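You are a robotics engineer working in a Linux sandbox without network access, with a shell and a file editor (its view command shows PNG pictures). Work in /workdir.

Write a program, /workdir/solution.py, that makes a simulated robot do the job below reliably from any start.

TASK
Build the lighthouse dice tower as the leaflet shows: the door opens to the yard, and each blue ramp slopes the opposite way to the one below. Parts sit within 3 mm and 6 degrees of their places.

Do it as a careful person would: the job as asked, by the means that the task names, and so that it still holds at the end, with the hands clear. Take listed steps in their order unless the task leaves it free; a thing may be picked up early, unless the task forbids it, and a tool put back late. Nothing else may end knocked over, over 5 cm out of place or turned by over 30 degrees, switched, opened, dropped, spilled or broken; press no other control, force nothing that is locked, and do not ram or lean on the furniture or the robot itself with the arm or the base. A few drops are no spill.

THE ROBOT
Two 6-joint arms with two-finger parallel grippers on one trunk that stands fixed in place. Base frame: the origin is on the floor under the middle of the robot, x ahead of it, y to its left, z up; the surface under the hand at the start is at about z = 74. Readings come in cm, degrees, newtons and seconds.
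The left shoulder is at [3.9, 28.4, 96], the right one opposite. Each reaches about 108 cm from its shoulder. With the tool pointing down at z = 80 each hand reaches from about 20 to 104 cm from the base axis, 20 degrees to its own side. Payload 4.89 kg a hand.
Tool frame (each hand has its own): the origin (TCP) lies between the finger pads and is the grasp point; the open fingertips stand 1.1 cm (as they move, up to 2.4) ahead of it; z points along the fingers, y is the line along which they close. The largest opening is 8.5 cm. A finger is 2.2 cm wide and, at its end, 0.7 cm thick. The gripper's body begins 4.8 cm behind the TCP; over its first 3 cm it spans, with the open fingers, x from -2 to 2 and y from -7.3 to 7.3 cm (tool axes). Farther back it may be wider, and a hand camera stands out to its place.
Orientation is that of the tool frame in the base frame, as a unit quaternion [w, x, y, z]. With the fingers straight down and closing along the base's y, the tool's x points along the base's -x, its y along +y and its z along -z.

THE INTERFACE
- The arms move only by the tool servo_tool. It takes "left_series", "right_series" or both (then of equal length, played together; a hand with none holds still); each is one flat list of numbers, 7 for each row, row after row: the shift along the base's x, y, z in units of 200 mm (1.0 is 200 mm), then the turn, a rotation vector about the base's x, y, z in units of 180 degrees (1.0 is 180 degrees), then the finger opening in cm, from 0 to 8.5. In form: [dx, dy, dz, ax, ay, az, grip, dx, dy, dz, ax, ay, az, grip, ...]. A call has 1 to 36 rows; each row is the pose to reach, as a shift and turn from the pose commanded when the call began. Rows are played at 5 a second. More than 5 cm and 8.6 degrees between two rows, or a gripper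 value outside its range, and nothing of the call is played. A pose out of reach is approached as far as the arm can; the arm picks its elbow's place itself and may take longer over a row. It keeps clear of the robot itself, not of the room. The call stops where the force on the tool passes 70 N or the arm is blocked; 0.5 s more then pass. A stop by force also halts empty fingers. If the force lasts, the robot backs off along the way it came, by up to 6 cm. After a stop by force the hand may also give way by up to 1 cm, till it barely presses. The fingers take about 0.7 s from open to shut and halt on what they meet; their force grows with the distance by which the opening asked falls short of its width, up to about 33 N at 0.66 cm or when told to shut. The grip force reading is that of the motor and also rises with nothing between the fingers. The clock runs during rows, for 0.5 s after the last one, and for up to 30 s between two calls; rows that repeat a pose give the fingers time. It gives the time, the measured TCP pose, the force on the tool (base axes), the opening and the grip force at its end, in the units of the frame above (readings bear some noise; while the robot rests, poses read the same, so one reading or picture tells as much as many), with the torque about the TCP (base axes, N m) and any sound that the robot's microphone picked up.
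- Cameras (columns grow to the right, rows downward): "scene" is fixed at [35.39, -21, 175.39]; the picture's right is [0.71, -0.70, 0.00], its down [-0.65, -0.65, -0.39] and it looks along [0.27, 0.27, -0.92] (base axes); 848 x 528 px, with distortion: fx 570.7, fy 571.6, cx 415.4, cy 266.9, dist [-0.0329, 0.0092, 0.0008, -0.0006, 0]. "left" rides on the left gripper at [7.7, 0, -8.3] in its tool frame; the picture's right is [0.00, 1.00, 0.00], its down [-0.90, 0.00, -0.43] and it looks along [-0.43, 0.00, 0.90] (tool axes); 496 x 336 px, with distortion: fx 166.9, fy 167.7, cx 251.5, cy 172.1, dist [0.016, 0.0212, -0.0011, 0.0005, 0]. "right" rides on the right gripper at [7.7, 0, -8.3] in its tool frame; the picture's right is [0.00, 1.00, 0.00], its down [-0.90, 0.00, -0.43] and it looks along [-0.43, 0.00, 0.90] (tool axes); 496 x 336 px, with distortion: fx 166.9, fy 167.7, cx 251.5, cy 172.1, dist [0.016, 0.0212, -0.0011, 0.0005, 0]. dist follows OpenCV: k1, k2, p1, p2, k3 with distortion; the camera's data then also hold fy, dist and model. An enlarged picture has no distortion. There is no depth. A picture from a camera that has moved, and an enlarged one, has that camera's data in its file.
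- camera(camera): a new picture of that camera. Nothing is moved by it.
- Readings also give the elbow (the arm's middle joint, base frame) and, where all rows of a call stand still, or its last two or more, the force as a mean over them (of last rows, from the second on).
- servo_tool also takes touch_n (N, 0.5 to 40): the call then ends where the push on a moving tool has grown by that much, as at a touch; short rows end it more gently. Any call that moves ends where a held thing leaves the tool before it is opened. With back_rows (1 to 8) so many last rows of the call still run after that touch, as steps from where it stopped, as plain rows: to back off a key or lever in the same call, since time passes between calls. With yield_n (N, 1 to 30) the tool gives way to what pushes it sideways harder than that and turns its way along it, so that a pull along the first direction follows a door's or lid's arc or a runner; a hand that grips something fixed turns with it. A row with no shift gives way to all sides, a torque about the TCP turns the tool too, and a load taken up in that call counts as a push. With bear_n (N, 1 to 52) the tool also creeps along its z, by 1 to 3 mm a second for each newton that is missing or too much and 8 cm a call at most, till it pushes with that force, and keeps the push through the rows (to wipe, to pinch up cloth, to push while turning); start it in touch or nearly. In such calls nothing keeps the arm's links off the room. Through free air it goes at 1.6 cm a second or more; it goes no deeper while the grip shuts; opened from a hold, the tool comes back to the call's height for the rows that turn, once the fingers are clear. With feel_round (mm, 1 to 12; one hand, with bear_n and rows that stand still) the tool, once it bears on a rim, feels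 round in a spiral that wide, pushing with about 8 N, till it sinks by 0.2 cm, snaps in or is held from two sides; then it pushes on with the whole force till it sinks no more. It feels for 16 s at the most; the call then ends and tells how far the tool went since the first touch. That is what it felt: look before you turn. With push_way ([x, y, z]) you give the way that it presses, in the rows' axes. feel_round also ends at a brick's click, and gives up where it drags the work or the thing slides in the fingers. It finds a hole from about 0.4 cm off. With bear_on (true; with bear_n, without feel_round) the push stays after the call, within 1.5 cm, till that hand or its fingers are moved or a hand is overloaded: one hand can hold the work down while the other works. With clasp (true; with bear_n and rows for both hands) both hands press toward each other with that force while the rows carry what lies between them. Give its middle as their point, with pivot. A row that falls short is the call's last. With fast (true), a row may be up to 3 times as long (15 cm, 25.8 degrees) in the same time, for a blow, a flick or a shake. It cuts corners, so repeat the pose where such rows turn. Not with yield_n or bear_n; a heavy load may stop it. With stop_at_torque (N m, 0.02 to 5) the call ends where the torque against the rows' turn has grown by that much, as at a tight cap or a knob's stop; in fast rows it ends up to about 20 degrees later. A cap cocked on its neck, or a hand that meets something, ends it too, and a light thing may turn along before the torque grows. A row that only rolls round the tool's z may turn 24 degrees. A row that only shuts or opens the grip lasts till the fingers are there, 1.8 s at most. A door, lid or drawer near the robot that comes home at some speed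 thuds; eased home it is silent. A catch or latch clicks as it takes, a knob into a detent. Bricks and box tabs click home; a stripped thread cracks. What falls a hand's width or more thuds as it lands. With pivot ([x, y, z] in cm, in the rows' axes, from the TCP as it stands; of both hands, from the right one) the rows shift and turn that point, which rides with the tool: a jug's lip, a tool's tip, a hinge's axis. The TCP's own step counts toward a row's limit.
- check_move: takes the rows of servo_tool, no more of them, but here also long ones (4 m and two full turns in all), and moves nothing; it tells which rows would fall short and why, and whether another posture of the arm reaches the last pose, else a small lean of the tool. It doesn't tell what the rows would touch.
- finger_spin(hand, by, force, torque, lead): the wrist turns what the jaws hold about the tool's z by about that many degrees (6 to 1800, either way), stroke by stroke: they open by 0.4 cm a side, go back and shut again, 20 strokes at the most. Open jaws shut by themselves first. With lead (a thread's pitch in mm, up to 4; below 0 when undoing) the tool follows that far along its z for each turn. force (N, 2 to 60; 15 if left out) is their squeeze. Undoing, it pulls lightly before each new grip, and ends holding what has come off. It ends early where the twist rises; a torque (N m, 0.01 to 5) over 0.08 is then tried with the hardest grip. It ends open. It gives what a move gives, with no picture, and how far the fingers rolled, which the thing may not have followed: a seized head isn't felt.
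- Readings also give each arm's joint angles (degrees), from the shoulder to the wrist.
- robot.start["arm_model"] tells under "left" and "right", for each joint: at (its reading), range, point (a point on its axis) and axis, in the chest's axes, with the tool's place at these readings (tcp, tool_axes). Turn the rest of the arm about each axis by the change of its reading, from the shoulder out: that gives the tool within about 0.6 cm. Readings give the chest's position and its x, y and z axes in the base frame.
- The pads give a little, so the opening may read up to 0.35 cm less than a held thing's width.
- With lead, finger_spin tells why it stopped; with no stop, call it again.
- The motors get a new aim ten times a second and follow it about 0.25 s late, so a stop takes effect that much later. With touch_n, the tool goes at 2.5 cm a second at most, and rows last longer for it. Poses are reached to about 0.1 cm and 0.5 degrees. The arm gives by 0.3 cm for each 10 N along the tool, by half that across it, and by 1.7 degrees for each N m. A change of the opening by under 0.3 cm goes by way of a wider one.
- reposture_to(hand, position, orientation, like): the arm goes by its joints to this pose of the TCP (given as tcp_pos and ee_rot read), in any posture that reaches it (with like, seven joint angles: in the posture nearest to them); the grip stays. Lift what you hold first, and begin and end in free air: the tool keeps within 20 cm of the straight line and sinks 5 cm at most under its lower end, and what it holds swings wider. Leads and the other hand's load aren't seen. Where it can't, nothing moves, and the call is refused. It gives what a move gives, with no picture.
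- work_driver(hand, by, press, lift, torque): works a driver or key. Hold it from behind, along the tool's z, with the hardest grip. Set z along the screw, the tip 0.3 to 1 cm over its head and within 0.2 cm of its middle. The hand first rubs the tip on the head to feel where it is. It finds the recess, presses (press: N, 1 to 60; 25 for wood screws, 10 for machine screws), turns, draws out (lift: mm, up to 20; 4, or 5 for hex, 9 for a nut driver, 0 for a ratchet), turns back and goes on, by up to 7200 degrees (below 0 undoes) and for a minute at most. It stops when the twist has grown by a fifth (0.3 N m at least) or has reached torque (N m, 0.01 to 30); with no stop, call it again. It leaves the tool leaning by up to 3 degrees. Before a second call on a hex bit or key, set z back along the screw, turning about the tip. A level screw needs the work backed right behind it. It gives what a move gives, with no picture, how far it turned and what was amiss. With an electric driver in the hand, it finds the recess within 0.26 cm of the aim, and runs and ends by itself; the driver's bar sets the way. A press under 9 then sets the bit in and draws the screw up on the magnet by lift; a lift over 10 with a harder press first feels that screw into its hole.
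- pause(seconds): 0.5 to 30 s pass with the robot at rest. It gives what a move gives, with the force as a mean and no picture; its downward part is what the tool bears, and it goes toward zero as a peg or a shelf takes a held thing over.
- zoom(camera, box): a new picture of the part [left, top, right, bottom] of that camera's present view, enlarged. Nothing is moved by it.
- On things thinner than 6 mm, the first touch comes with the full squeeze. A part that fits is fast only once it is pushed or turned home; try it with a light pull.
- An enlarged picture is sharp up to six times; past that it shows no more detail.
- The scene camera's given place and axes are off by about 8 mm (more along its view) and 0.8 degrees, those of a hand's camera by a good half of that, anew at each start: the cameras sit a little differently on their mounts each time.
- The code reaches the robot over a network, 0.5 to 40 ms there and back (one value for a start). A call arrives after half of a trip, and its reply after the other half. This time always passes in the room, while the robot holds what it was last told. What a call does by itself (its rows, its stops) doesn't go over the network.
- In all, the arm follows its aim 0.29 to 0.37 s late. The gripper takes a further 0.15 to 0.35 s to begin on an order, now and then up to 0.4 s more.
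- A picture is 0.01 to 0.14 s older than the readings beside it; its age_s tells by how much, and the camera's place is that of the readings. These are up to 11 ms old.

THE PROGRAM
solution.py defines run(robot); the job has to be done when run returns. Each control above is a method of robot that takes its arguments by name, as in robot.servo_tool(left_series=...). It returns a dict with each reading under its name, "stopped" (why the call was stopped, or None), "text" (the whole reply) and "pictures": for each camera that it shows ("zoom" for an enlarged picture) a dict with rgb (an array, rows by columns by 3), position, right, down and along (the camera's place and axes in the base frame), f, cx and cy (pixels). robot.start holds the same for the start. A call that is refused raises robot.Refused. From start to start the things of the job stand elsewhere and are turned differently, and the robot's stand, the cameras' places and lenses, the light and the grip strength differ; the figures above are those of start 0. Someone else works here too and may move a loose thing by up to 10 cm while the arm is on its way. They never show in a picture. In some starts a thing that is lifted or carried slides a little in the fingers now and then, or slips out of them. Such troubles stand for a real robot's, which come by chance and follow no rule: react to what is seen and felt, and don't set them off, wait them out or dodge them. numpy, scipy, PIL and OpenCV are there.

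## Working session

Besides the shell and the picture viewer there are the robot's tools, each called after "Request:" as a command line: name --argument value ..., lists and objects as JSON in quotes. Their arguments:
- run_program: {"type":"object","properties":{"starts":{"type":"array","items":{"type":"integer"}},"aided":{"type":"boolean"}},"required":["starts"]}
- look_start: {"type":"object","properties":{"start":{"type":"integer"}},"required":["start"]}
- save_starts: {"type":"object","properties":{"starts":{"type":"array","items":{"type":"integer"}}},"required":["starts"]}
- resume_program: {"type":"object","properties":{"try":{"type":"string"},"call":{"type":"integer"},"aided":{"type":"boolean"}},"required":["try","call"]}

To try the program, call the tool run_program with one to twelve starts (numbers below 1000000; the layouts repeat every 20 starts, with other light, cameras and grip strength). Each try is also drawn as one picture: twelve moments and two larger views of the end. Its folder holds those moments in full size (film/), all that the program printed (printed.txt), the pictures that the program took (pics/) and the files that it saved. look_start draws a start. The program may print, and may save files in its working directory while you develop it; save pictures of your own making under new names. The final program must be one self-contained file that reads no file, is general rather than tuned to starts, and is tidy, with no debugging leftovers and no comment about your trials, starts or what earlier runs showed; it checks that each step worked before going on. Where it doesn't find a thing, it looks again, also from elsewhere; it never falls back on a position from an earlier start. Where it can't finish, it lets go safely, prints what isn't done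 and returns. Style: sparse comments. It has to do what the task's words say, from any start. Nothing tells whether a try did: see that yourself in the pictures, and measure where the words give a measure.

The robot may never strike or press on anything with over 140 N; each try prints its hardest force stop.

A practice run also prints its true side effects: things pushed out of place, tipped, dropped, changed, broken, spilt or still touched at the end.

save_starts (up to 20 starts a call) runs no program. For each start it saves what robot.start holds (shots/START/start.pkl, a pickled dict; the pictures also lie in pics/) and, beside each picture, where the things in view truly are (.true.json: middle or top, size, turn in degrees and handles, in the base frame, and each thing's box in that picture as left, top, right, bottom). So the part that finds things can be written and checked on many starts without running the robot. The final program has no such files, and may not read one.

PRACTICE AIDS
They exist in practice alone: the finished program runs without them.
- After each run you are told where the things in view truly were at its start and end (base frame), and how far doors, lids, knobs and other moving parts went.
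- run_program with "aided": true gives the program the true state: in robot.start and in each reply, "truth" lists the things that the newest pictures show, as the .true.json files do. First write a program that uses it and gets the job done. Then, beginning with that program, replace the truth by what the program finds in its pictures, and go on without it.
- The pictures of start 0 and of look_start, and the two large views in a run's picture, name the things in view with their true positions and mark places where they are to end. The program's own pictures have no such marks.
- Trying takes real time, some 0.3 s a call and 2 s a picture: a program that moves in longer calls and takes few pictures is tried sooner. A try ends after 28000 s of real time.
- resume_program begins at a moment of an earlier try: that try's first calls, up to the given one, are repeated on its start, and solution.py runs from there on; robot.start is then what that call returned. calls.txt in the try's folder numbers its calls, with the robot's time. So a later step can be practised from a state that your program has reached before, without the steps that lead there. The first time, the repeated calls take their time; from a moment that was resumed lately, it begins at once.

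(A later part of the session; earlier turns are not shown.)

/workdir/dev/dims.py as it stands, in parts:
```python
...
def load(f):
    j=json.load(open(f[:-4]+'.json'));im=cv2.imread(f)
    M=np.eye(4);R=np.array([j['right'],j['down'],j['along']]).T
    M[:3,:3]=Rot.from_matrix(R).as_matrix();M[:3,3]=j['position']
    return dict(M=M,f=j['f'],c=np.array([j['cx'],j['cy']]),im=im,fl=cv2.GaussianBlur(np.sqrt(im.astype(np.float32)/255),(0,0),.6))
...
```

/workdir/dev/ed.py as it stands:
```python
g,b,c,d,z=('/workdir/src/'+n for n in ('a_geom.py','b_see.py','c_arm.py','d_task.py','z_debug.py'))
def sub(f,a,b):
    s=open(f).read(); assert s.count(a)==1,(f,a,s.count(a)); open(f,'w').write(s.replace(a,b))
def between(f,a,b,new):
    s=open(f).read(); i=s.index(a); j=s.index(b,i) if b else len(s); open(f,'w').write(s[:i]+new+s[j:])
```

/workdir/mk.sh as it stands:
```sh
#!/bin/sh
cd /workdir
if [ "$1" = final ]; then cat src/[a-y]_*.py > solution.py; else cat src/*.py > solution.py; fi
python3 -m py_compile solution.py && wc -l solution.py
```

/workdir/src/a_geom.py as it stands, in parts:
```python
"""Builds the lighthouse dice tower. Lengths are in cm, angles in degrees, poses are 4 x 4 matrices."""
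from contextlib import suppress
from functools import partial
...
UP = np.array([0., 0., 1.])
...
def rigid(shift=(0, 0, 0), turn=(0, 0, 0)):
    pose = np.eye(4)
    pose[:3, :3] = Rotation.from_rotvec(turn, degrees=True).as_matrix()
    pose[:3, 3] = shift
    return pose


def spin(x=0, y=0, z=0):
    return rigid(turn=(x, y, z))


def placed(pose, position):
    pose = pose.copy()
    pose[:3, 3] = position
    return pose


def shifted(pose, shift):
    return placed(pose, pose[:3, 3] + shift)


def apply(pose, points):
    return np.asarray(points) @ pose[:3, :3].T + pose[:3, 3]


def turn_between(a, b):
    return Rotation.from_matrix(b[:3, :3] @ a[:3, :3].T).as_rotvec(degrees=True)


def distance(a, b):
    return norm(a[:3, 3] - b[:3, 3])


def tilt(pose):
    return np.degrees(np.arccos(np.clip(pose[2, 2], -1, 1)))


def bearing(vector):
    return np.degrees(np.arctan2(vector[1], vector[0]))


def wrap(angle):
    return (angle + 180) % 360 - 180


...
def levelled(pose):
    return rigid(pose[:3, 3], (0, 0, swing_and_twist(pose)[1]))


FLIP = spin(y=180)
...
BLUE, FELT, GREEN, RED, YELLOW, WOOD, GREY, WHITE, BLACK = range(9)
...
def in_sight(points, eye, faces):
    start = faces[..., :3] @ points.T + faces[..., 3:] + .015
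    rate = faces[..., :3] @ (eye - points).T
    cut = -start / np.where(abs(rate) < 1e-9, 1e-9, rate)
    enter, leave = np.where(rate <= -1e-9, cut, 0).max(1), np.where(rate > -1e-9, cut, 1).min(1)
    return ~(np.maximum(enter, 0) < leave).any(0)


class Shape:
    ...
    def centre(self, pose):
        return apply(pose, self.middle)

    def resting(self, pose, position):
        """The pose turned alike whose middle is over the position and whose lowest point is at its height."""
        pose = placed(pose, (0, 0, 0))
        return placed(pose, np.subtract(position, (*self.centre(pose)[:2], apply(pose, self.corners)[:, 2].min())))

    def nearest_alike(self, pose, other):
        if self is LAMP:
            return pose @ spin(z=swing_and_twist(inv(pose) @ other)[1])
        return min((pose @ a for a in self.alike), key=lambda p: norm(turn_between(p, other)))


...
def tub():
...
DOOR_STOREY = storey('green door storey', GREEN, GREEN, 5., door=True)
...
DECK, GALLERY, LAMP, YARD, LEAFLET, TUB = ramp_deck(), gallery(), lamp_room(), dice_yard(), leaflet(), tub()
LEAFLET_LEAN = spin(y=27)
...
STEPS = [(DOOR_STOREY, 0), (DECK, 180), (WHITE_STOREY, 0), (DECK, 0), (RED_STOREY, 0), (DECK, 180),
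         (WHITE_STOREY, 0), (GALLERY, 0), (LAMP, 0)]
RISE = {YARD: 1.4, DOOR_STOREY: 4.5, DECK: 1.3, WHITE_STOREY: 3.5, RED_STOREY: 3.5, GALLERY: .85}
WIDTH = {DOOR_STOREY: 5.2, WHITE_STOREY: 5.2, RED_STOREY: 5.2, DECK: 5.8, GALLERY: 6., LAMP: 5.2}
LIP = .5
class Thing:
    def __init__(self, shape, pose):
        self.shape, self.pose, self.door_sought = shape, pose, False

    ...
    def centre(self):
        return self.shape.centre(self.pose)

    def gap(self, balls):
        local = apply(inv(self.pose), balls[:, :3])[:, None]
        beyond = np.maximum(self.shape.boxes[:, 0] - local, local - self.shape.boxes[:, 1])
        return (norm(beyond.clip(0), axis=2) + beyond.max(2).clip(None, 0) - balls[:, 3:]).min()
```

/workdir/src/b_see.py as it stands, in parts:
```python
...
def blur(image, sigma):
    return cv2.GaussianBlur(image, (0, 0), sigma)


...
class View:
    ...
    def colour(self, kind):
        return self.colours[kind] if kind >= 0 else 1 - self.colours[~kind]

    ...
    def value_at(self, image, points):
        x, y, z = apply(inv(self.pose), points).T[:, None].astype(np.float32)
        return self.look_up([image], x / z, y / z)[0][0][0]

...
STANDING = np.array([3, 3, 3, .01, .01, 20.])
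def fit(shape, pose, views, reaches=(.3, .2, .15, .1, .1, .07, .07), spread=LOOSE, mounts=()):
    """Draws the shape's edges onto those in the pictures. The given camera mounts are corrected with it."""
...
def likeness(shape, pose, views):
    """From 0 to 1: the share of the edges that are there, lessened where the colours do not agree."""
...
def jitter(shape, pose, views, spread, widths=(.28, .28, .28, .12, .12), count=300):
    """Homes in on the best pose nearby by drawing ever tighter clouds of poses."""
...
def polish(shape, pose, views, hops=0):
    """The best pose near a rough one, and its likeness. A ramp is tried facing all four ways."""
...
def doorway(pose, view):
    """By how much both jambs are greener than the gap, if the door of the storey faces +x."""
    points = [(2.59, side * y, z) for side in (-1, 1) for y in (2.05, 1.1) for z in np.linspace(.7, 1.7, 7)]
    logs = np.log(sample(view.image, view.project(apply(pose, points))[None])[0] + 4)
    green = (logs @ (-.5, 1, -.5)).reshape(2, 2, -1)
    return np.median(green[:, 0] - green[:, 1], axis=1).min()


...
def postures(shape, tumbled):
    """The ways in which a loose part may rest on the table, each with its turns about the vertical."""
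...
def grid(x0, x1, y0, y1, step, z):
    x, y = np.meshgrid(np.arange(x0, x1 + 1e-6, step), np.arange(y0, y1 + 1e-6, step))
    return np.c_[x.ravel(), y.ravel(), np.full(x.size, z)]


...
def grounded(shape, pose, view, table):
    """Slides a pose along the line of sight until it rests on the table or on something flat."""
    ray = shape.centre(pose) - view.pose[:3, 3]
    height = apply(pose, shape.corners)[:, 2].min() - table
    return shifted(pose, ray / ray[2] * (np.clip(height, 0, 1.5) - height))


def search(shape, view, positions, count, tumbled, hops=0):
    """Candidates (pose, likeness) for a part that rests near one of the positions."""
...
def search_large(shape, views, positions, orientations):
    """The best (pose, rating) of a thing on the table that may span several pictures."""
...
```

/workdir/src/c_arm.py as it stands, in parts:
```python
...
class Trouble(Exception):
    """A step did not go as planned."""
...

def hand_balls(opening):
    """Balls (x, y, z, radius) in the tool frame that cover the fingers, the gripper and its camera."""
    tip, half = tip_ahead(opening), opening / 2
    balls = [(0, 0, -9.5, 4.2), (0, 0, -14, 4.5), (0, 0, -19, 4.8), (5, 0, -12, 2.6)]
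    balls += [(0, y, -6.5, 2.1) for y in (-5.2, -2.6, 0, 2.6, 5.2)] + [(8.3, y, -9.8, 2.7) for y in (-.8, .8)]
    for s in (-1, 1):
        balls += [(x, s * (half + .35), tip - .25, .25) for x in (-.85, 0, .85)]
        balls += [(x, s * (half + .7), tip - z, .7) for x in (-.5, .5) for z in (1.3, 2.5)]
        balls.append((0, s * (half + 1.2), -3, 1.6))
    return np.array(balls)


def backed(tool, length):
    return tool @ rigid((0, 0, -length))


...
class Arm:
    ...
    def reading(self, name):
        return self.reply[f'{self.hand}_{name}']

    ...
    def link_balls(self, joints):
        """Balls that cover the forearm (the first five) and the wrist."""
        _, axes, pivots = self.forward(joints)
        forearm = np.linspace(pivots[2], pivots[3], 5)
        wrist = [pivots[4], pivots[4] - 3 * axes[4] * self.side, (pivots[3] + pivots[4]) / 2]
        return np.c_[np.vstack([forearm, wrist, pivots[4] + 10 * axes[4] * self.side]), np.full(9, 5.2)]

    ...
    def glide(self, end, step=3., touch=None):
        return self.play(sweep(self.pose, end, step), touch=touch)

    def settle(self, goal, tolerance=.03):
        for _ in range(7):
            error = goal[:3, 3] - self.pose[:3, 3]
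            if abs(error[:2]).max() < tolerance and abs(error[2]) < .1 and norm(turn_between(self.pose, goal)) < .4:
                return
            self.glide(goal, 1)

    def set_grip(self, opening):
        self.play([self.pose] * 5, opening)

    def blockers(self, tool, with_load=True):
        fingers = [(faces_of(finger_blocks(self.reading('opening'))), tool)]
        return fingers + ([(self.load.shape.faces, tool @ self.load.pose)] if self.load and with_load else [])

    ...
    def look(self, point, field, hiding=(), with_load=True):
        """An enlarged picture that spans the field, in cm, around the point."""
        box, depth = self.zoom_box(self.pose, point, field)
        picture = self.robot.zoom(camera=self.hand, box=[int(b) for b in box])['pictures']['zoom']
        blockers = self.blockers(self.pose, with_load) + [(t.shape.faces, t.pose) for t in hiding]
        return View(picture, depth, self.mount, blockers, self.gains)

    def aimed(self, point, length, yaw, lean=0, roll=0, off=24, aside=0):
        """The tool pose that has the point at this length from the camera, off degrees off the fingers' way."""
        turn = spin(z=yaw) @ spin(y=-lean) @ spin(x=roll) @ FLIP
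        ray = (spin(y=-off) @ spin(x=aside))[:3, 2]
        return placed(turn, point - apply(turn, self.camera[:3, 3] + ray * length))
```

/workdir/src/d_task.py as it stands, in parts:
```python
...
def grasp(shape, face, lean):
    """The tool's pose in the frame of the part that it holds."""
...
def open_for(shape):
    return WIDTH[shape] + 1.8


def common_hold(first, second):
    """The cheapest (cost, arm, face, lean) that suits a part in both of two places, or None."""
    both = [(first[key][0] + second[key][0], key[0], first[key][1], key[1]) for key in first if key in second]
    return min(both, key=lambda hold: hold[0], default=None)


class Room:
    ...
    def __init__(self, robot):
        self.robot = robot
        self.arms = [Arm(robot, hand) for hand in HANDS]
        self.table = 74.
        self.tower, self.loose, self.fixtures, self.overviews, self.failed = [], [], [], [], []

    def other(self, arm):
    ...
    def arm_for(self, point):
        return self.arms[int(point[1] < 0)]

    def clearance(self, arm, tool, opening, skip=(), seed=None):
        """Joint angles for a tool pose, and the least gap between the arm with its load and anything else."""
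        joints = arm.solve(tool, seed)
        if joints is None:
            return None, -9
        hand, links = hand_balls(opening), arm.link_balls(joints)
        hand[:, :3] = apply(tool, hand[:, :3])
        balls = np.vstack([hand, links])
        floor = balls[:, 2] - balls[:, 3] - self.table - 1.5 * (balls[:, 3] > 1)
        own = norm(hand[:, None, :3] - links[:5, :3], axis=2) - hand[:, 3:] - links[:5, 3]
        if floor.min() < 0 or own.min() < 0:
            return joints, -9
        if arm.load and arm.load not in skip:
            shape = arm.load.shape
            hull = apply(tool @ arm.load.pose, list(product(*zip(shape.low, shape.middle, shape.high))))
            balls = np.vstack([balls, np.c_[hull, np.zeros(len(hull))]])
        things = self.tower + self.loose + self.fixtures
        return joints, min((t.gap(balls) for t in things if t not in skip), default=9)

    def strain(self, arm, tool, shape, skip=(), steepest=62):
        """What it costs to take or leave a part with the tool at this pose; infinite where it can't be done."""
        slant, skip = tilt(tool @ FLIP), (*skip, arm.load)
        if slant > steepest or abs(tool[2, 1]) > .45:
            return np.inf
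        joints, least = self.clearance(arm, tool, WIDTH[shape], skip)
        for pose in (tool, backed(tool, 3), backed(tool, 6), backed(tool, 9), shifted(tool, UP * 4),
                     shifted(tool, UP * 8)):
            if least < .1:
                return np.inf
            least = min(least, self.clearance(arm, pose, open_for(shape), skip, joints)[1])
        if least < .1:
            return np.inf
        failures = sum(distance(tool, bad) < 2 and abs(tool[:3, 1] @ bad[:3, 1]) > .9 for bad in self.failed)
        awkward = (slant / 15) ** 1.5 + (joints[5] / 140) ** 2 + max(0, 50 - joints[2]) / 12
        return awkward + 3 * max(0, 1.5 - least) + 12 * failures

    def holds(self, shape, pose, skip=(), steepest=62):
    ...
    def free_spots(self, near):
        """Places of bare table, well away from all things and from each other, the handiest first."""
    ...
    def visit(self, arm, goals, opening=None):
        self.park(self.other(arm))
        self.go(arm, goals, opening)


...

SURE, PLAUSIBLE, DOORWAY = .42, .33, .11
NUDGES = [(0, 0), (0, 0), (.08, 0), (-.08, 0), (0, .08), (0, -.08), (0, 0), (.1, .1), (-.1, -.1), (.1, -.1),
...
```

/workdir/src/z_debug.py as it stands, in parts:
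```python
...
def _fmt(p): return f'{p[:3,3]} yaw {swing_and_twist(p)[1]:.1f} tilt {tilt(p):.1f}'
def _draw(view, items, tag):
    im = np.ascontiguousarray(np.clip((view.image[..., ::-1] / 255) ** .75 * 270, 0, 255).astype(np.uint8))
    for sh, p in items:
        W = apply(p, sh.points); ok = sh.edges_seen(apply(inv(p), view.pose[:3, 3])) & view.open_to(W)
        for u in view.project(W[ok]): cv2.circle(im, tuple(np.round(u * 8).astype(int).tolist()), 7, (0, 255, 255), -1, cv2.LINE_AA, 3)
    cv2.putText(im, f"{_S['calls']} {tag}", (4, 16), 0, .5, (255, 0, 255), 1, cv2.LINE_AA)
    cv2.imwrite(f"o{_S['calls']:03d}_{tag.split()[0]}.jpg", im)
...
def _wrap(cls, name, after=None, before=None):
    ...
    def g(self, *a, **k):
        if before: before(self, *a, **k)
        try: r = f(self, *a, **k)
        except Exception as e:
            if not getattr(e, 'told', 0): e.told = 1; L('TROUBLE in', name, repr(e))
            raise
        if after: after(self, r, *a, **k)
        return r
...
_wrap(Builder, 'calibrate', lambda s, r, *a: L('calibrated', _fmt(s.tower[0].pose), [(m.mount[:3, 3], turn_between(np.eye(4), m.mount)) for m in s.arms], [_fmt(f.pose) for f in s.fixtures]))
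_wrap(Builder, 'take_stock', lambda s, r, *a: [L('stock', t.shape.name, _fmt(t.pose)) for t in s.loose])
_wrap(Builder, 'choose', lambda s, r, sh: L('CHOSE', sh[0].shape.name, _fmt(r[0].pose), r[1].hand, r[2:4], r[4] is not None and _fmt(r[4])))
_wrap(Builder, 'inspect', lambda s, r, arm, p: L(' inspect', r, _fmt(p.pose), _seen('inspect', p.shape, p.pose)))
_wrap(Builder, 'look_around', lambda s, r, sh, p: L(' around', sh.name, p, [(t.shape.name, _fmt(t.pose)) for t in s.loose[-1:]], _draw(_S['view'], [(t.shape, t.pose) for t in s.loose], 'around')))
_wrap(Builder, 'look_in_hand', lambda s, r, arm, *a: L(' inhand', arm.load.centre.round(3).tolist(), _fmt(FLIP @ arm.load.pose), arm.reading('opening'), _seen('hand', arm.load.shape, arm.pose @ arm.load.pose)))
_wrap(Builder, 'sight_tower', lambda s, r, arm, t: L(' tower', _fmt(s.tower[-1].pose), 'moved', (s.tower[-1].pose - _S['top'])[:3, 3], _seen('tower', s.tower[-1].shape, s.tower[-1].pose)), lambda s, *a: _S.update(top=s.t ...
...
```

View /tmp/m.png

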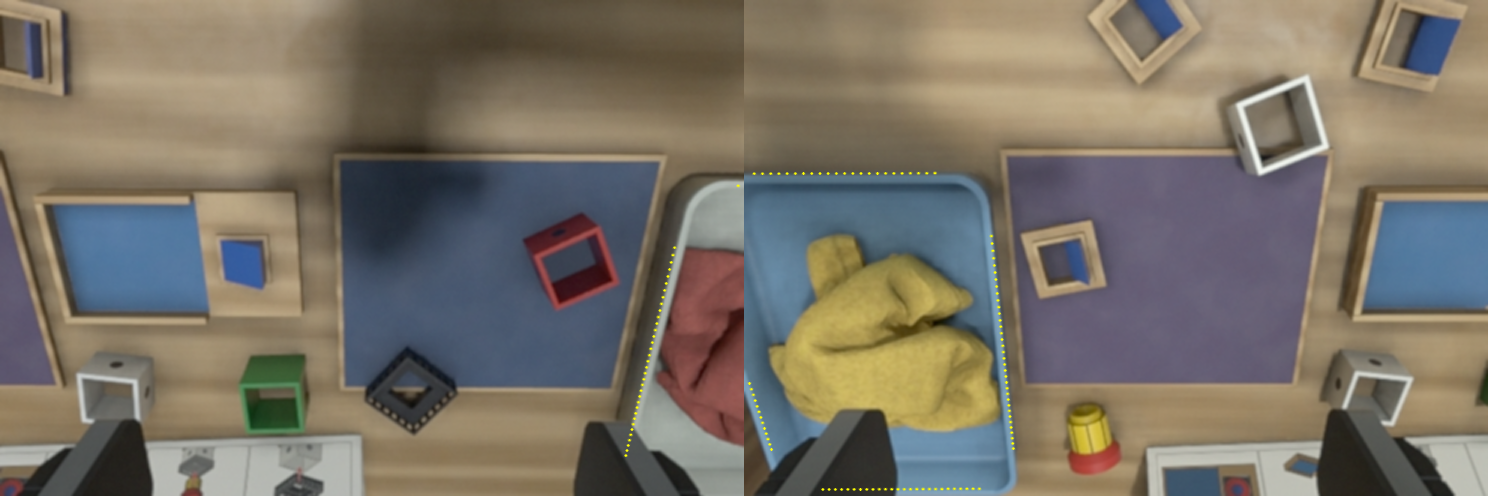

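```bash
cd /workdir/dev; python3 - <<'E'
from ed import *
sub(c,'''def hand_balls(opening):
    """Balls (x, y, z, radius) in the tool frame that cover the fingers, the gripper and its camera."""''','''def hand_balls(tool, opening):
    """Balls (x, y, z, radius) that cover the fingers, the gripper and its camera."""''')
sub(c,"""        balls.append((0, s * (half + 1.2), -3, 1.6))
    return np.array(balls)
""","""        balls.append((0, s * (half + 1.2), -3, 1.6))
    balls = np.array(balls)
    return np.c_[apply(tool, balls[:, :3]), balls[:, 3]]
""")
sub(d,"""        hand, links = hand_balls(opening), arm.link_balls(joints)
        hand[:, :3] = apply(tool, hand[:, :3])
""","""        hand, links = hand_balls(tool, opening), arm.link_balls(joints)
""")
sub(d,"""        self.tower, self.loose, self.fixtures, self.overviews, self.failed = [], [], [], [], []
""","""        self.tower, self.loose, self.fixtures, self.tubs = [], [], [], []
        self.overviews, self.failed = [], []
""")
sub(d,"""        return awkward + 3 * max(0, 1.5 - least) + 12 * failures
""","""        hand = np.vstack([hand_balls(backed(tool, length), open_for(shape)) for length in (0, 3, 6)])
        brushing = sum(8 * max(0, 1 - tub.gap(hand)) for tub in self.tubs)
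        return awkward + 3 * max(0, 1.5 - least) + 12 * failures + brushing
""")
sub(d,"""        things = self.tower + self.loose + self.fixtures
        gaps =""","""        things = self.tower + self.loose + self.fixtures + self.tubs
        gaps =""")
between(d,'SURE, PLAUSIBLE',None,'''GOOD, SURE, PLAUSIBLE = .62, .5, .38
DOORWAY = .11
NUDGES = [[(0, 0), (0, 0)],
          [(0, 0), (.08, 0), (-.08, 0), (0, .08), (0, -.08)],
          [(0, 0), (.1, .1), (-.1, -.1), (.1, -.1), (-.1, .1)],
          [(0, 0), (.18, 0), (-.18, 0), (0, .18), (0, -.18)],
          [(0, 0), (.06, .06), (-.06, -.06), (.06, -.06), (-.06, .06)]]


def best_of(found):
    return max(found, key=lambda pair: pair[1], default=(None, 0))


def track(shape, pose, view, hops):
    """Candidates (pose, likeness) for a thing that is thought to have kept its pose."""
    near = fit(shape, pose, [view])
    return [(near, likeness(shape, near, [view]) + .01), polish(shape, pose, [view], hops)]


class Lookout(Room):
    """Finds the things and keeps track of them."""

    def __init__(self, robot):
        super().__init__(robot)
        self.ghosts, self.surveys, self.calibrated = [], 0, False

    @property
    def steps_left(self):
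        return STEPS[max(len(self.tower), 1) - 1:]

    @property
    def missing(self):
        needed = Counter(shape for shape, _ in self.steps_left)
        return needed - Counter(part.shape for part in self.loose)

    def seat(self):
        """Where the next part belongs: on the tower's top as last seen, turned as the leaflet shows."""
        top, wanted = self.tower[-1], bearing(self.tower[0].pose[:, 0]) + self.steps_left[0][1]
        turn = 90 * round(wrap(wanted - bearing(top.pose[:, 0])) / 90)
        return levelled(top.pose) @ rigid(UP * RISE[top.shape], (0, 0, turn))

    def survey(self):
        """Near and wide pictures of the whole table from above, from other places each time."""
        along, across = ((0, 23), (-6, 11), (5, 34), (-3, 0))[self.surveys % 4]
        self.surveys += 1
        near, wide = [], []
        for arm in self.arms:
            for x, ahead in ((42, 44), (58, 66), (74, 88)):
                y = across * arm.side
                self.visit(arm, [placed(FLIP, (x + along - back, y, self.table + 38)) for back in (0, 5, 10, 20)], 8.5)
                near.append(arm.look((ahead + along, y, self.table + 1), (62, 42), self.tower[1:]))
                if x > 50:
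                    wide.append(arm.look((66, y + 15 * arm.side, self.table), (90, 60), self.tower[1:]))
        self.overviews += near
        return near, wide

    def find_yard(self, views):
        positions = grid(34, 100, -44, 44, 1.2, self.table)
        felt = np.max([v.value_at(blur(v.colour(FELT), 5 * v.scale * v.shrink), positions) for v in views], 0)
        pose, rating = search_large(YARD, views, positions[felt > .04], [spin(z=a) for a in range(0, 360, 12)])
        if rating < .28:
            raise Trouble('the dice yard is not in sight')
        return levelled(pose)

    def find_leaflet(self, views):
        facing = [spin(z=a) @ LEAFLET_LEAN for a in range(-36, 37, 6)]
        pose, rating = search_large(LEAFLET, views, grid(60, 110, -40, 40, 1.5, self.table), facing)
        if rating > .25:
            self.fixtures = [Thing(LEAFLET, pose)]

    def find_tubs(self, views):
        facing = [spin(z=a) for a in range(0, 180, 10)]
        found = [search_large(TUB, views, grid(40, 100, 20, 75, 1.5, self.table) * (1, side, 1), facing)
                 for side in (1, -1)]
        self.tubs = [Thing(TUB, pose) for pose, rating in found if rating > .3]

    def calibrate(self, overviews):
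        """Finds how the hand cameras sit, from pictures of the yard from several sides."""
        yard, close = self.tower[0], []
        for arm in self.arms[::-1]:
            views = []
            for yaw, lean, roll, off, length in ((0, 0, 0, 12, 34), (0, 30, 0, 22, 26), (0, 0, 25 * arm.side, 24, 27),
                                                 (80, 0, 0, 20, 28), (-80, 0, 0, 20, 28)):
                self.visit(arm, [arm.aimed(yard.centre, length + more, yaw * part, lean + tip, roll, off)
                                 for part, tip, more in product((1, .6), (0, 15), (0, 6))])
                views.append(arm.look(yard.centre, 25))
            pose = fit(YARD, jitter(YARD, yard.pose, views[:1], (.7, .7, .7, 0, 0, 2)), views[:1], spread=STANDING)
            for count in (2, 3, 5):
                pose = fit(YARD, pose, views[:count], (1, 1, .7, .5, .4, .3, .2), STANDING, [arm.mount])
            close += views
        pose = fit(YARD, pose, close + overviews, (.5, .4, .3, .3, .2, .2, .15, .1, .1, .07), STANDING,
                   [arm.mount for arm in self.arms])
        if sorted(likeness(YARD, pose, [view]) for view in close)[2] < SURE:
            for arm in self.arms:
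                arm.mount[:] = np.eye(4)
            raise Trouble('the pictures of the yard do not agree')
        yard.pose, self.table, self.calibrated = levelled(pose), pose[2, 3], True

    def credit(self, thing, score):
        """A candidate's score, cut where something else is known to be or nothing was found before."""
        yard, ball = self.tower[0], np.array([[*thing.centre, 0]])
        if (any(norm(thing.centre - part.centre) < 3.5 for part in self.loose)
                or any(fixture.gap(ball) < 1 for fixture in self.fixtures)
                or norm((thing.centre - yard.pose[:3, 3])[:2]) < 4):
            return 0
        if thing.shape is DECK and yard.gap(np.array([[*thing.centre[:2], self.table + 1, 0]])) < 0:
            score *= .8
        return score * .85 ** sum(g.shape is thing.shape and norm(g.centre - thing.centre) < 3 for g in self.ghosts)

    def take_stock(self, views, positions, tumbled, least=PLAUSIBLE):
        """Adds those of the missing parts that the pictures show."""
        found = [(Thing(shape, grounded(shape, pose, view, self.table)), score)
                 for view, shape in product(views, self.missing)
                 for pose, score in search(shape, view, positions + UP * .45, 5 if shape is DECK else 4, tumbled)]
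        for thing, score in sorted(found, key=lambda pair: -self.credit(*pair)):
            if self.missing[thing.shape] and self.credit(thing, score) > least:
                self.loose.append(thing)

    def whole_table(self):
        return grid(24, 108, -56, 56, .6, self.table)

    def get_bearings(self):
        for arm in self.arms:
            arm.glide(placed(arm.pose, (*arm.pose[:2, 3], max(arm.pose[2, 3], self.table + 34))), 4.5)
        near, wide = self.survey()
        self.tower = [Thing(YARD, self.find_yard(near))]
        self.find_leaflet(near)
        self.calibrate(near)
        self.find_leaflet(near)
        self.find_tubs(wide)
        for tumbled in (False, True):
            self.take_stock(near, self.whole_table(), tumbled)

    def look_around(self, point):
        """Looks for missing parts within a hand's span of the point."""
        arm = self.arm_for(point)
        way = bearing(point - arm.pivots[0])
        self.visit(arm, [arm.aimed(point, length, way + yaw, lean, off=16)
                         for length, lean, yaw in product((34, 42), (0, 15, 30), (0, 60, -60))], 8.5)
        positions = grid(point[0] - 16, point[0] + 16, point[1] - 16, point[1] + 16, .6, self.table)
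        self.take_stock([arm.look(point, 38, self.tower[1:])], positions, True, SURE)

    def seek_anew(self, part):
        self.loose.remove(part)
        self.look_around(part.centre)
        self.ghosts.append(part)

    def inspect(self, arm, part):
        """A close look at a loose part. Tells whether it is still about where it was."""
        shape, (x, y, _) = part.shape, part.centre
        view = arm.look(part.centre, 11)
        found = [polish(shape, part.pose, [view], 14)]
        if found[0][1] < GOOD or tilt(found[0][0]) > 8:
            found += search(shape, view, grid(x - 2, x + 2, y - 2, y + 2, .4, self.table + .45), 1, True, 8)
        pose, score = best_of(found)
        if score < SURE:
            self.seek_anew(part)
            return False
        part.pose = shape.nearest_alike(pose, part.pose)
        return True

    def find_door(self, arm, part):
        """Looks at the walls of the standing door storey in turn, and sets its pose by the one with the door."""
        upend = rigid(UP * part.shape.high, (180, 0, 0))
        standing = part.pose if tilt(part.pose) < 90 else part.pose @ upend
        guesses = []
        for pose in (standing @ spin(z=quarter) for quarter in (0, 180, 90, 270)):
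            wall, way = apply(pose, (2.6, 0, 2)), bearing(-pose[:3, 0])
            try:
                self.visit(arm, [arm.aimed(wall, length, way + yaw, off=off)
                                 for length, off, yaw in product((20, 26, 33), (42, 32), (0, 20, -20))], 8.5)
            except Trouble:
                guesses.append((pose, DOORWAY / 2))
                continue
            view = arm.look(part.centre, 11)
            pose, score = best_of(track(part.shape, pose, view, 4))
            if score < PLAUSIBLE:
                return
            guesses += [(guess, doorway(guess, view)) for guess in (pose, pose @ upend)]
            if best_of(guesses)[1] > DOORWAY:
                break
        part.pose, part.door_found = best_of(guesses)[0], True

    def look_in_hand(self, arm, hops=2):
        """Measures how the load sits between the fingers. Tells whether it has stayed as it was."""
        shape, tool = arm.load.shape, arm.pose
        view, expected = arm.look(apply(tool, arm.load.centre), 10, with_load=False), tool @ arm.load.pose

        def clamped(pose):
            local = inv(tool) @ pose
            askew = abs(local[1, 2]) if shape is LAMP else norm(np.sort(abs(local[1, :3]))[:2])
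            return askew < .1 and abs(shape.centre(local)[1]) < .5

        found = [pair for pair in track(shape, expected, view, hops) if clamped(pair[0])]
        for turn, slide in product((0, 15, -15, 35, -35), ((0, 0, .8), (0, 0, -.8), (.8, 0, 0), (-.8, 0, 0), (0, 0, 2))):
            if best_of(found)[1] < GOOD:
                pose, score = polish(shape, tool @ rigid(slide, (0, turn, 0)) @ arm.load.pose, [view])
                found.append((pose, (score - .03) * clamped(pose)))
        pose, score = best_of(found)
        if score < SURE:
            raise Trouble(f'the {shape.name} cannot be made out in the hand')
        pose = shape.nearest_alike(pose, expected)
        arm.load.pose = inv(tool) @ pose
        return distance(pose, expected) < .4 and norm(turn_between(pose, expected)) < 3.5

    def sight_tower(self, arm, tool):
        """Measures the tower's top from beside the pose of the tool that is to set the load on."""
        top = self.tower[-1]
        points, back = apply(top.pose, top.shape.points), np.cross(tool[:3, 1], UP)
        points = points[norm(points - self.seat()[:3, 3], axis=1) < 4.5]
        ranked = []
        for rise, far, side in product((0, 3, 7), (4, 6, 8, 10, -4), (0, 7, -7)):
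            pose = shifted(tool, UP * (headroom(top.shape) + rise) + back * far + tool[:3, 1] * side)
            camera = pose @ arm.camera
            local = apply(inv(camera), points)
            seen = (abs(local[:, :2]) < local[:, 2:] * (1.1, .85)).all(1)
            for faces, at in arm.blockers(pose):
                seen &= in_sight(apply(inv(at), points), apply(inv(at), camera[:3, 3]), faces)
            ranked.append((pose, seen.mean() - .012 * distance(pose, tool)))
        self.visit(arm, [pose for pose, _ in sorted(ranked, key=lambda pair: -pair[1])])
        view = arm.look(self.seat()[:3, 3], 13 if top.shape is YARD else 10, self.tower[-2:-1])
        starts = top.pose, jitter(top.shape, top.pose, [view], (.4, .4, .05, 0, 0, 2))
        fits = [fit(top.shape, start, [view], spread=(3, 3, .1, .01, .01, 20)) for start in starts]
        pose, score = best_of((pose, likeness(top.shape, pose, [view])) for pose in fits)
        if score < SURE or abs(pose[2, 3] - top.pose[2, 3]) > .3:
            raise Trouble('the top of the tower is not where it was')
        top.pose = levelled(pose)

    def check_top(self, arm):
        """Tells whether the top part is there at all. If it is missing or askew, it no longer counts as built."""
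        top = self.tower[-1]
        pose, score = best_of(track(top.shape, top.pose, arm.look(top.centre, 11, self.tower[-2:-1]), 8))
        there = score > SURE and pose[2, 3] > top.pose[2, 3] - .6
        if there:
            top.pose = pose
            if top.shape is DOOR_STOREY:
                self.find_door(arm, top)
        self.tower.pop()
        seat = self.seat()
        pose = top.shape.nearest_alike(top.pose, seat)
        if there and (abs(pose - seat)[:3, 3] < (.4, .4, .24)).all() and norm(turn_between(pose, seat)) < 4:
            self.tower.append(Thing(top.shape, placed(levelled(pose), (*pose[:2, 3], seat[2, 3]))))
        elif there:
            self.loose.append(top)
        return there

    def recount(self, most, least):
        """Looks for the top of a tower of this many parts, then of fewer. Tells whether it found one."""
        arm, axis = self.arm_for(self.tower[0].centre), self.tower[0].pose[:2, 3]
        self.loose = [part for part in self.loose if norm(part.centre[:2] - axis) > 4]
        while self.steps_left and len(self.tower) <= most:
            self.tower.append(Thing(self.steps_left[0][0], self.seat()))
        while len(self.tower) > max(least, 1):
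            self.visit(arm, [arm.aimed(self.tower[-1].centre, length, yaw)
                             for length, yaw in product((19, 24, 30), (0, 40, -40))], 8.5)
            if self.check_top(arm):
                return True
        return False

    def refind_yard(self):
        views = self.survey()[0]
        pose = self.find_yard(views)
        arm, views = self.arm_for(pose[:3, 3]), []
        for yaw in (50, -50):
            self.visit(arm, [arm.aimed(YARD.centre(pose), length, yaw, off=20) for length in (48, 52)])
            views.append(arm.look(YARD.centre(pose), 25))
        pose = jitter(YARD, placed(pose, (*pose[:2, 3], self.table)), views, (.5, .5, 0, 0, 0, 2))
        self.tower = [Thing(YARD, levelled(fit(YARD, pose, views, spread=(3, 3, .01, .01, .01, 20))))]


class Builder(Lookout):
    def __init__(self, robot):
        super().__init__(robot)
        self.highest, self.lost_at = 0, None

    def choose(self, parts):
        """The one of these like parts to take next, with its plan."""
        plans = []
        for part in sorted(parts, key=lambda p: distance(p.pose, self.seat())):
            if part.shape is LAMP and tilt(part.pose) > 8:
                part.pose = part.pose @ spin(z=bearing(part.pose[2]))
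            plan = self.plan(part, self.seat())
            if plan:
                plans.append((plan[0] + distance(part.pose, self.seat()) / 4, part, *plan[1:]))
            if plan and plan[0] < 10:
                break
        if not plans:
            self.seek_anew(parts[0])
            raise Trouble(f'no way to take the {parts[0].shape.name}')
        return min(plans, key=lambda plan: plan[0])[1:]

    def pick(self, arm, part, hold):
        """Takes the part and lifts it. Tells whether it was where the plan had it."""
        shape, planned = part.shape, part.pose @ hold
        self.visit(arm, [backed(planned, 9)], open_for(shape))
        if not self.inspect(arm, part):
            return False
        tool = part.pose @ hold
        if (distance(tool, planned) > 1.5 or norm(turn_between(tool, planned)) > 12
                or self.strain(arm, tool, shape, [part]) == np.inf):
            return False
        arm.glide(backed(tool, 6))
        if not arm.glide(backed(tool, .6), .5, touch=4) or not arm.glide(tool, .2, touch=4):
            if distance(arm.pose, tool) > .5:
                self.failed.append(tool)
                arm.glide(backed(arm.pose, 6))
                raise Trouble(f'the fingers met something on the way to the {shape.name}')
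        arm.set_grip(0)
        if abs(arm.reading('opening') - WIDTH[shape]) > .4:
            self.failed.append(tool)
            arm.set_grip(max(open_for(shape), arm.reading('opening') + 1))
            arm.glide(backed(arm.pose, 7))
            raise Trouble(f'the fingers did not close on the {shape.name}')
        self.loose.remove(part)
        arm.load = Thing(shape, inv(arm.pose) @ part.pose)
        arm.load.pose[1, 3] -= arm.load.centre[1]
        arm.glide(shifted(arm.pose, UP * 7.5), 1.5)
        self.look_in_hand(arm, 8)
        return True

    def let_go(self, arm):
        thing = Thing(arm.load.shape, arm.pose @ arm.load.pose)
        arm.load = None
        arm.set_grip(open_for(thing.shape))
        arm.glide(backed(arm.pose, 7), 1.5)
        return thing

    def set_down(self, arm, choices):
        """Sets the load on the table at one of the poses of the first choice that has any within reach."""
        shape = arm.load.shape
        for rests in choices:
            tools = [rest @ alike @ inv(arm.load.pose) for rest in rests for alike in shape.alike]
            costs = [self.strain(arm, shifted(tool, UP * .4), shape, steepest=70) for tool in tools]
            if min(costs) < np.inf:
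                break
        self.visit(arm, [shifted(tools[k], UP * 5) for k in np.argsort(costs) if costs[k] < np.inf])
        above = arm.pose
        if arm.glide(shifted(above, -UP * 4), .5, touch=3):
            arm.glide(shifted(above, -UP * 6.2), .15, touch=3)
        self.loose.append(self.let_go(arm))

    def setting(self, arm, height=0., nudge=(0, 0)):
        """The tool pose that has the load this high over its seat."""
        return shifted(self.seat() @ inv(arm.load.pose), (*nudge, height))

    def choose_way_round(self, arm):
        shape = arm.load.shape
        poses = [arm.load.pose @ alike for alike in shape.alike]
        costs = [self.strain(arm, self.seat() @ inv(pose), shape, steepest=55) for pose in poses]
        if min(costs) == np.inf:
            raise Trouble(f'the {shape.name} cannot be set on as it is held')
        arm.load.pose = poses[np.argmin(costs)]

    def insert(self, arm):
        """Sets the load onto the tower, feeling whether it goes all the way down."""
        above = headroom(self.tower[-1].shape)
        for nudges in NUDGES:
            self.choose_way_round(arm)
            self.sight_tower(arm, self.setting(arm))
            if not self.look_in_hand(arm):
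                continue
            arm.glide(self.setting(arm, above))
            if not arm.glide(self.setting(arm, LIP + .5), .4, touch=3):
                arm.glide(shifted(arm.pose, UP * .8))
            for nudge in nudges:
                if not self.look_in_hand(arm):
                    break
                ready = self.setting(arm, LIP + .3, nudge)
                if arm.pose[2, 3] < ready[2, 3] - .1:
                    arm.glide(placed(arm.pose, (*arm.pose[:2, 3], ready[2, 3])))
                arm.settle(ready)
                arm.glide(shifted(arm.pose, -UP * (LIP + .7)), .12, touch=2.5)
                if arm.pose[2, 3] - self.setting(arm)[2, 3] < .25:
                    return
                arm.glide(shifted(arm.pose, UP * .5), .25)
            arm.glide(shifted(arm.pose, UP * max(1, self.setting(arm, above)[2, 3] - arm.pose[2, 3])), 1)
        raise Trouble(f'the {arm.load.shape.name} does not go on')

    def advance(self):
        """Brings the next part onto the tower, or one move nearer to it."""
        shape = self.steps_left[0][0]
        parts = [part for part in self.loose if part.shape is shape]
        if not parts:
            raise Trouble(f'the {shape.name} is not in sight')
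        if shape is DOOR_STOREY and not parts[0].door_found and abs(parts[0].pose[2, 2]) > .9:
            self.find_door(self.arm_for(parts[0].centre), parts[0])
        part, arm, face, lean, stopover = self.choose(parts)
        if not self.pick(arm, part, grasp(shape, face, lean)):
            return
        if stopover is not None:
            return self.set_down(arm, [[stopover]])
        self.highest = max(self.highest, len(self.tower))
        self.insert(arm)
        self.tower.append(self.let_go(arm))
        if not self.check_top(arm):
            raise Trouble(f'the {shape.name} is not on the tower')

    def review(self):
        """After a mishap: finds what stands of the tower, and the parts that are missing."""
        built = len(self.tower) - 1
        if not self.recount(self.highest, built):
            self.refind_yard()
            self.recount(self.highest, 1)
        if self.missing and self.lost_at is not None:
            self.look_around(self.lost_at)
        self.lost_at = None
        if self.missing:
            self.take_stock(self.survey()[0], self.whole_table(), True)

    def free_hands(self):
        for arm in self.arms:
            if arm.load and arm.reading('opening') < WIDTH[arm.load.shape] - .8:
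                self.lost_at, arm.load = np.r_[arm.pose[:2, 3], self.table + 2], None
                arm.set_grip(open_for(DECK))
            if arm.load:
                shape, spots = arm.load.shape, self.free_spots(arm.pose[:3, 3])
                as_held = [spin(z=a) @ FLIP @ arm.load.pose for a in range(0, 360, 15)]
                self.set_down(arm, [[shape.resting(turn, spot) for spot in spots for turn in turns[::3]]
                                    for turns in postures(shape, True) + [as_held]])

    def work(self):
        fault, troubles, in_doubt = None, 0, False
        for _ in range(90):
            if not self.steps_left and not in_doubt or troubles > 14:
                break
            try:
                self.free_hands()
                if not self.calibrated:
                    self.get_bearings()
                elif in_doubt:
                    self.review()
                else:
                    self.advance()
                in_doubt = False
            except (Trouble, self.robot.Refused) as trouble:
                fault, troubles, in_doubt = trouble, troubles + 1, True
        for step in (self.free_hands, *(partial(self.park, arm) for arm in self.arms)):
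            with suppress(Trouble, self.robot.Refused):
                step()
        if self.steps_left or in_doubt:
            print(f'Not done: {fault}. Still to be set on:', ', '.join(shape.name for shape, _ in self.steps_left))


def run(robot):
    Builder(robot).work()
''')
sub(d,'''def common_hold''','''def headroom(top):
    """How high over its seat a part is carried to pass over the top of the tower."""
    return top.high[2] - RISE[top] + 1.6


def common_hold''')
sub(g,"door_sought","door_found")
sub(g,"from contextlib","from collections import Counter\nfrom contextlib")
between(z,"_wrap(Builder, 'take_stock'","_wrap(Builder, 'choose'","""_wrap(Builder, 'take_stock', lambda s, r, *a: [L('stock', t.shape.name, _fmt(t.pose)) for t in s.loose[_S['nl']:]], lambda s, *a: _S.update(nl=len(s.loose)))
_wrap(Builder, 'find_tubs', lambda s, r, *a: L('tubs', [_fmt(t.pose) for t in s.tubs]))
""")
between(z,"_wrap(Builder, 'look_around'","_wrap(Builder, 'look_in_hand'","""_wrap(Builder, 'look_around', lambda s, r, p: L(' around', p, _draw(_S['view'], [(t.shape, t.pose) for t in s.loose], 'around')))
""")
sub(z,"L(' inhand', ","L(' inhand' if r or a else ' inhand SLID', ")
sub(z,"""            if not getattr(e, 'told', 0): e.told = 1; L('TROUBLE in', name, repr(e))""","""            if not getattr(e, 'told', 0):
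                e.told = 1; L('TROUBLE in', name, repr(e))
                if 'view' in _S: _draw(_S['view'], [], 'trouble'); _S['views'].append((_S['calls'], 'trouble', 'dice yard', np.eye(4), _S['pic'], _S['view'].focal / _S['view'].scale, _S['view'].mount.copy(), _S['view'].blockers))""")
E
cd ..; ./mk.sh; cat > sm.py <<'E'
import sys,glob,re,collections
for run in sorted(glob.glob(f'/workdir/runs/{sys.argv[1]}_start*')):
    L=open(run+'/log.txt').read().split('\n'); n=0; tries=[]; low=[]
    for l in L:
        if 'CHOSE' in l: n=0
        if 'settled' in l: n+=1
        if 'INSERTED' in l: tries.append(n)
        m=re.search(r'\] +(\w+) .*like ([\d.]+)',l)
        if m and float(m[2])<.6 and 'False' not in l: low.append(f"{m[1]}@{l[1:5].split()[0]}:{m[2]}")
    print('==',run.split('start')[1],L[-2][:20],'tries',tries,'low',*low[:8])
    ev=[re.sub(' +',' ',l)[:125] for l in L if re.search('TROUBLE|SOUND|STOPPED|SET DOWN|around|SLID|Traceback|Error|inspect False',l)]
    for l in ev[:int(sys.argv[2]) if len(sys.argv)>2 else 8]: print('    ',l)
E
cat > lg.sh <<'E'
#!/bin/sh
# lg.sh run start [from-call] [to-call]
awk -v a=${3:-0} -v b=${4:-9999} '{n=substr($0,2,4)+0} n>=a&&n<=b' /workdir/runs/$1_start$2/log.txt | grep -v 'settled' | sed -e 's/  */ /g' | cut -c1-160
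E
```

```text
1482 solution.py
```

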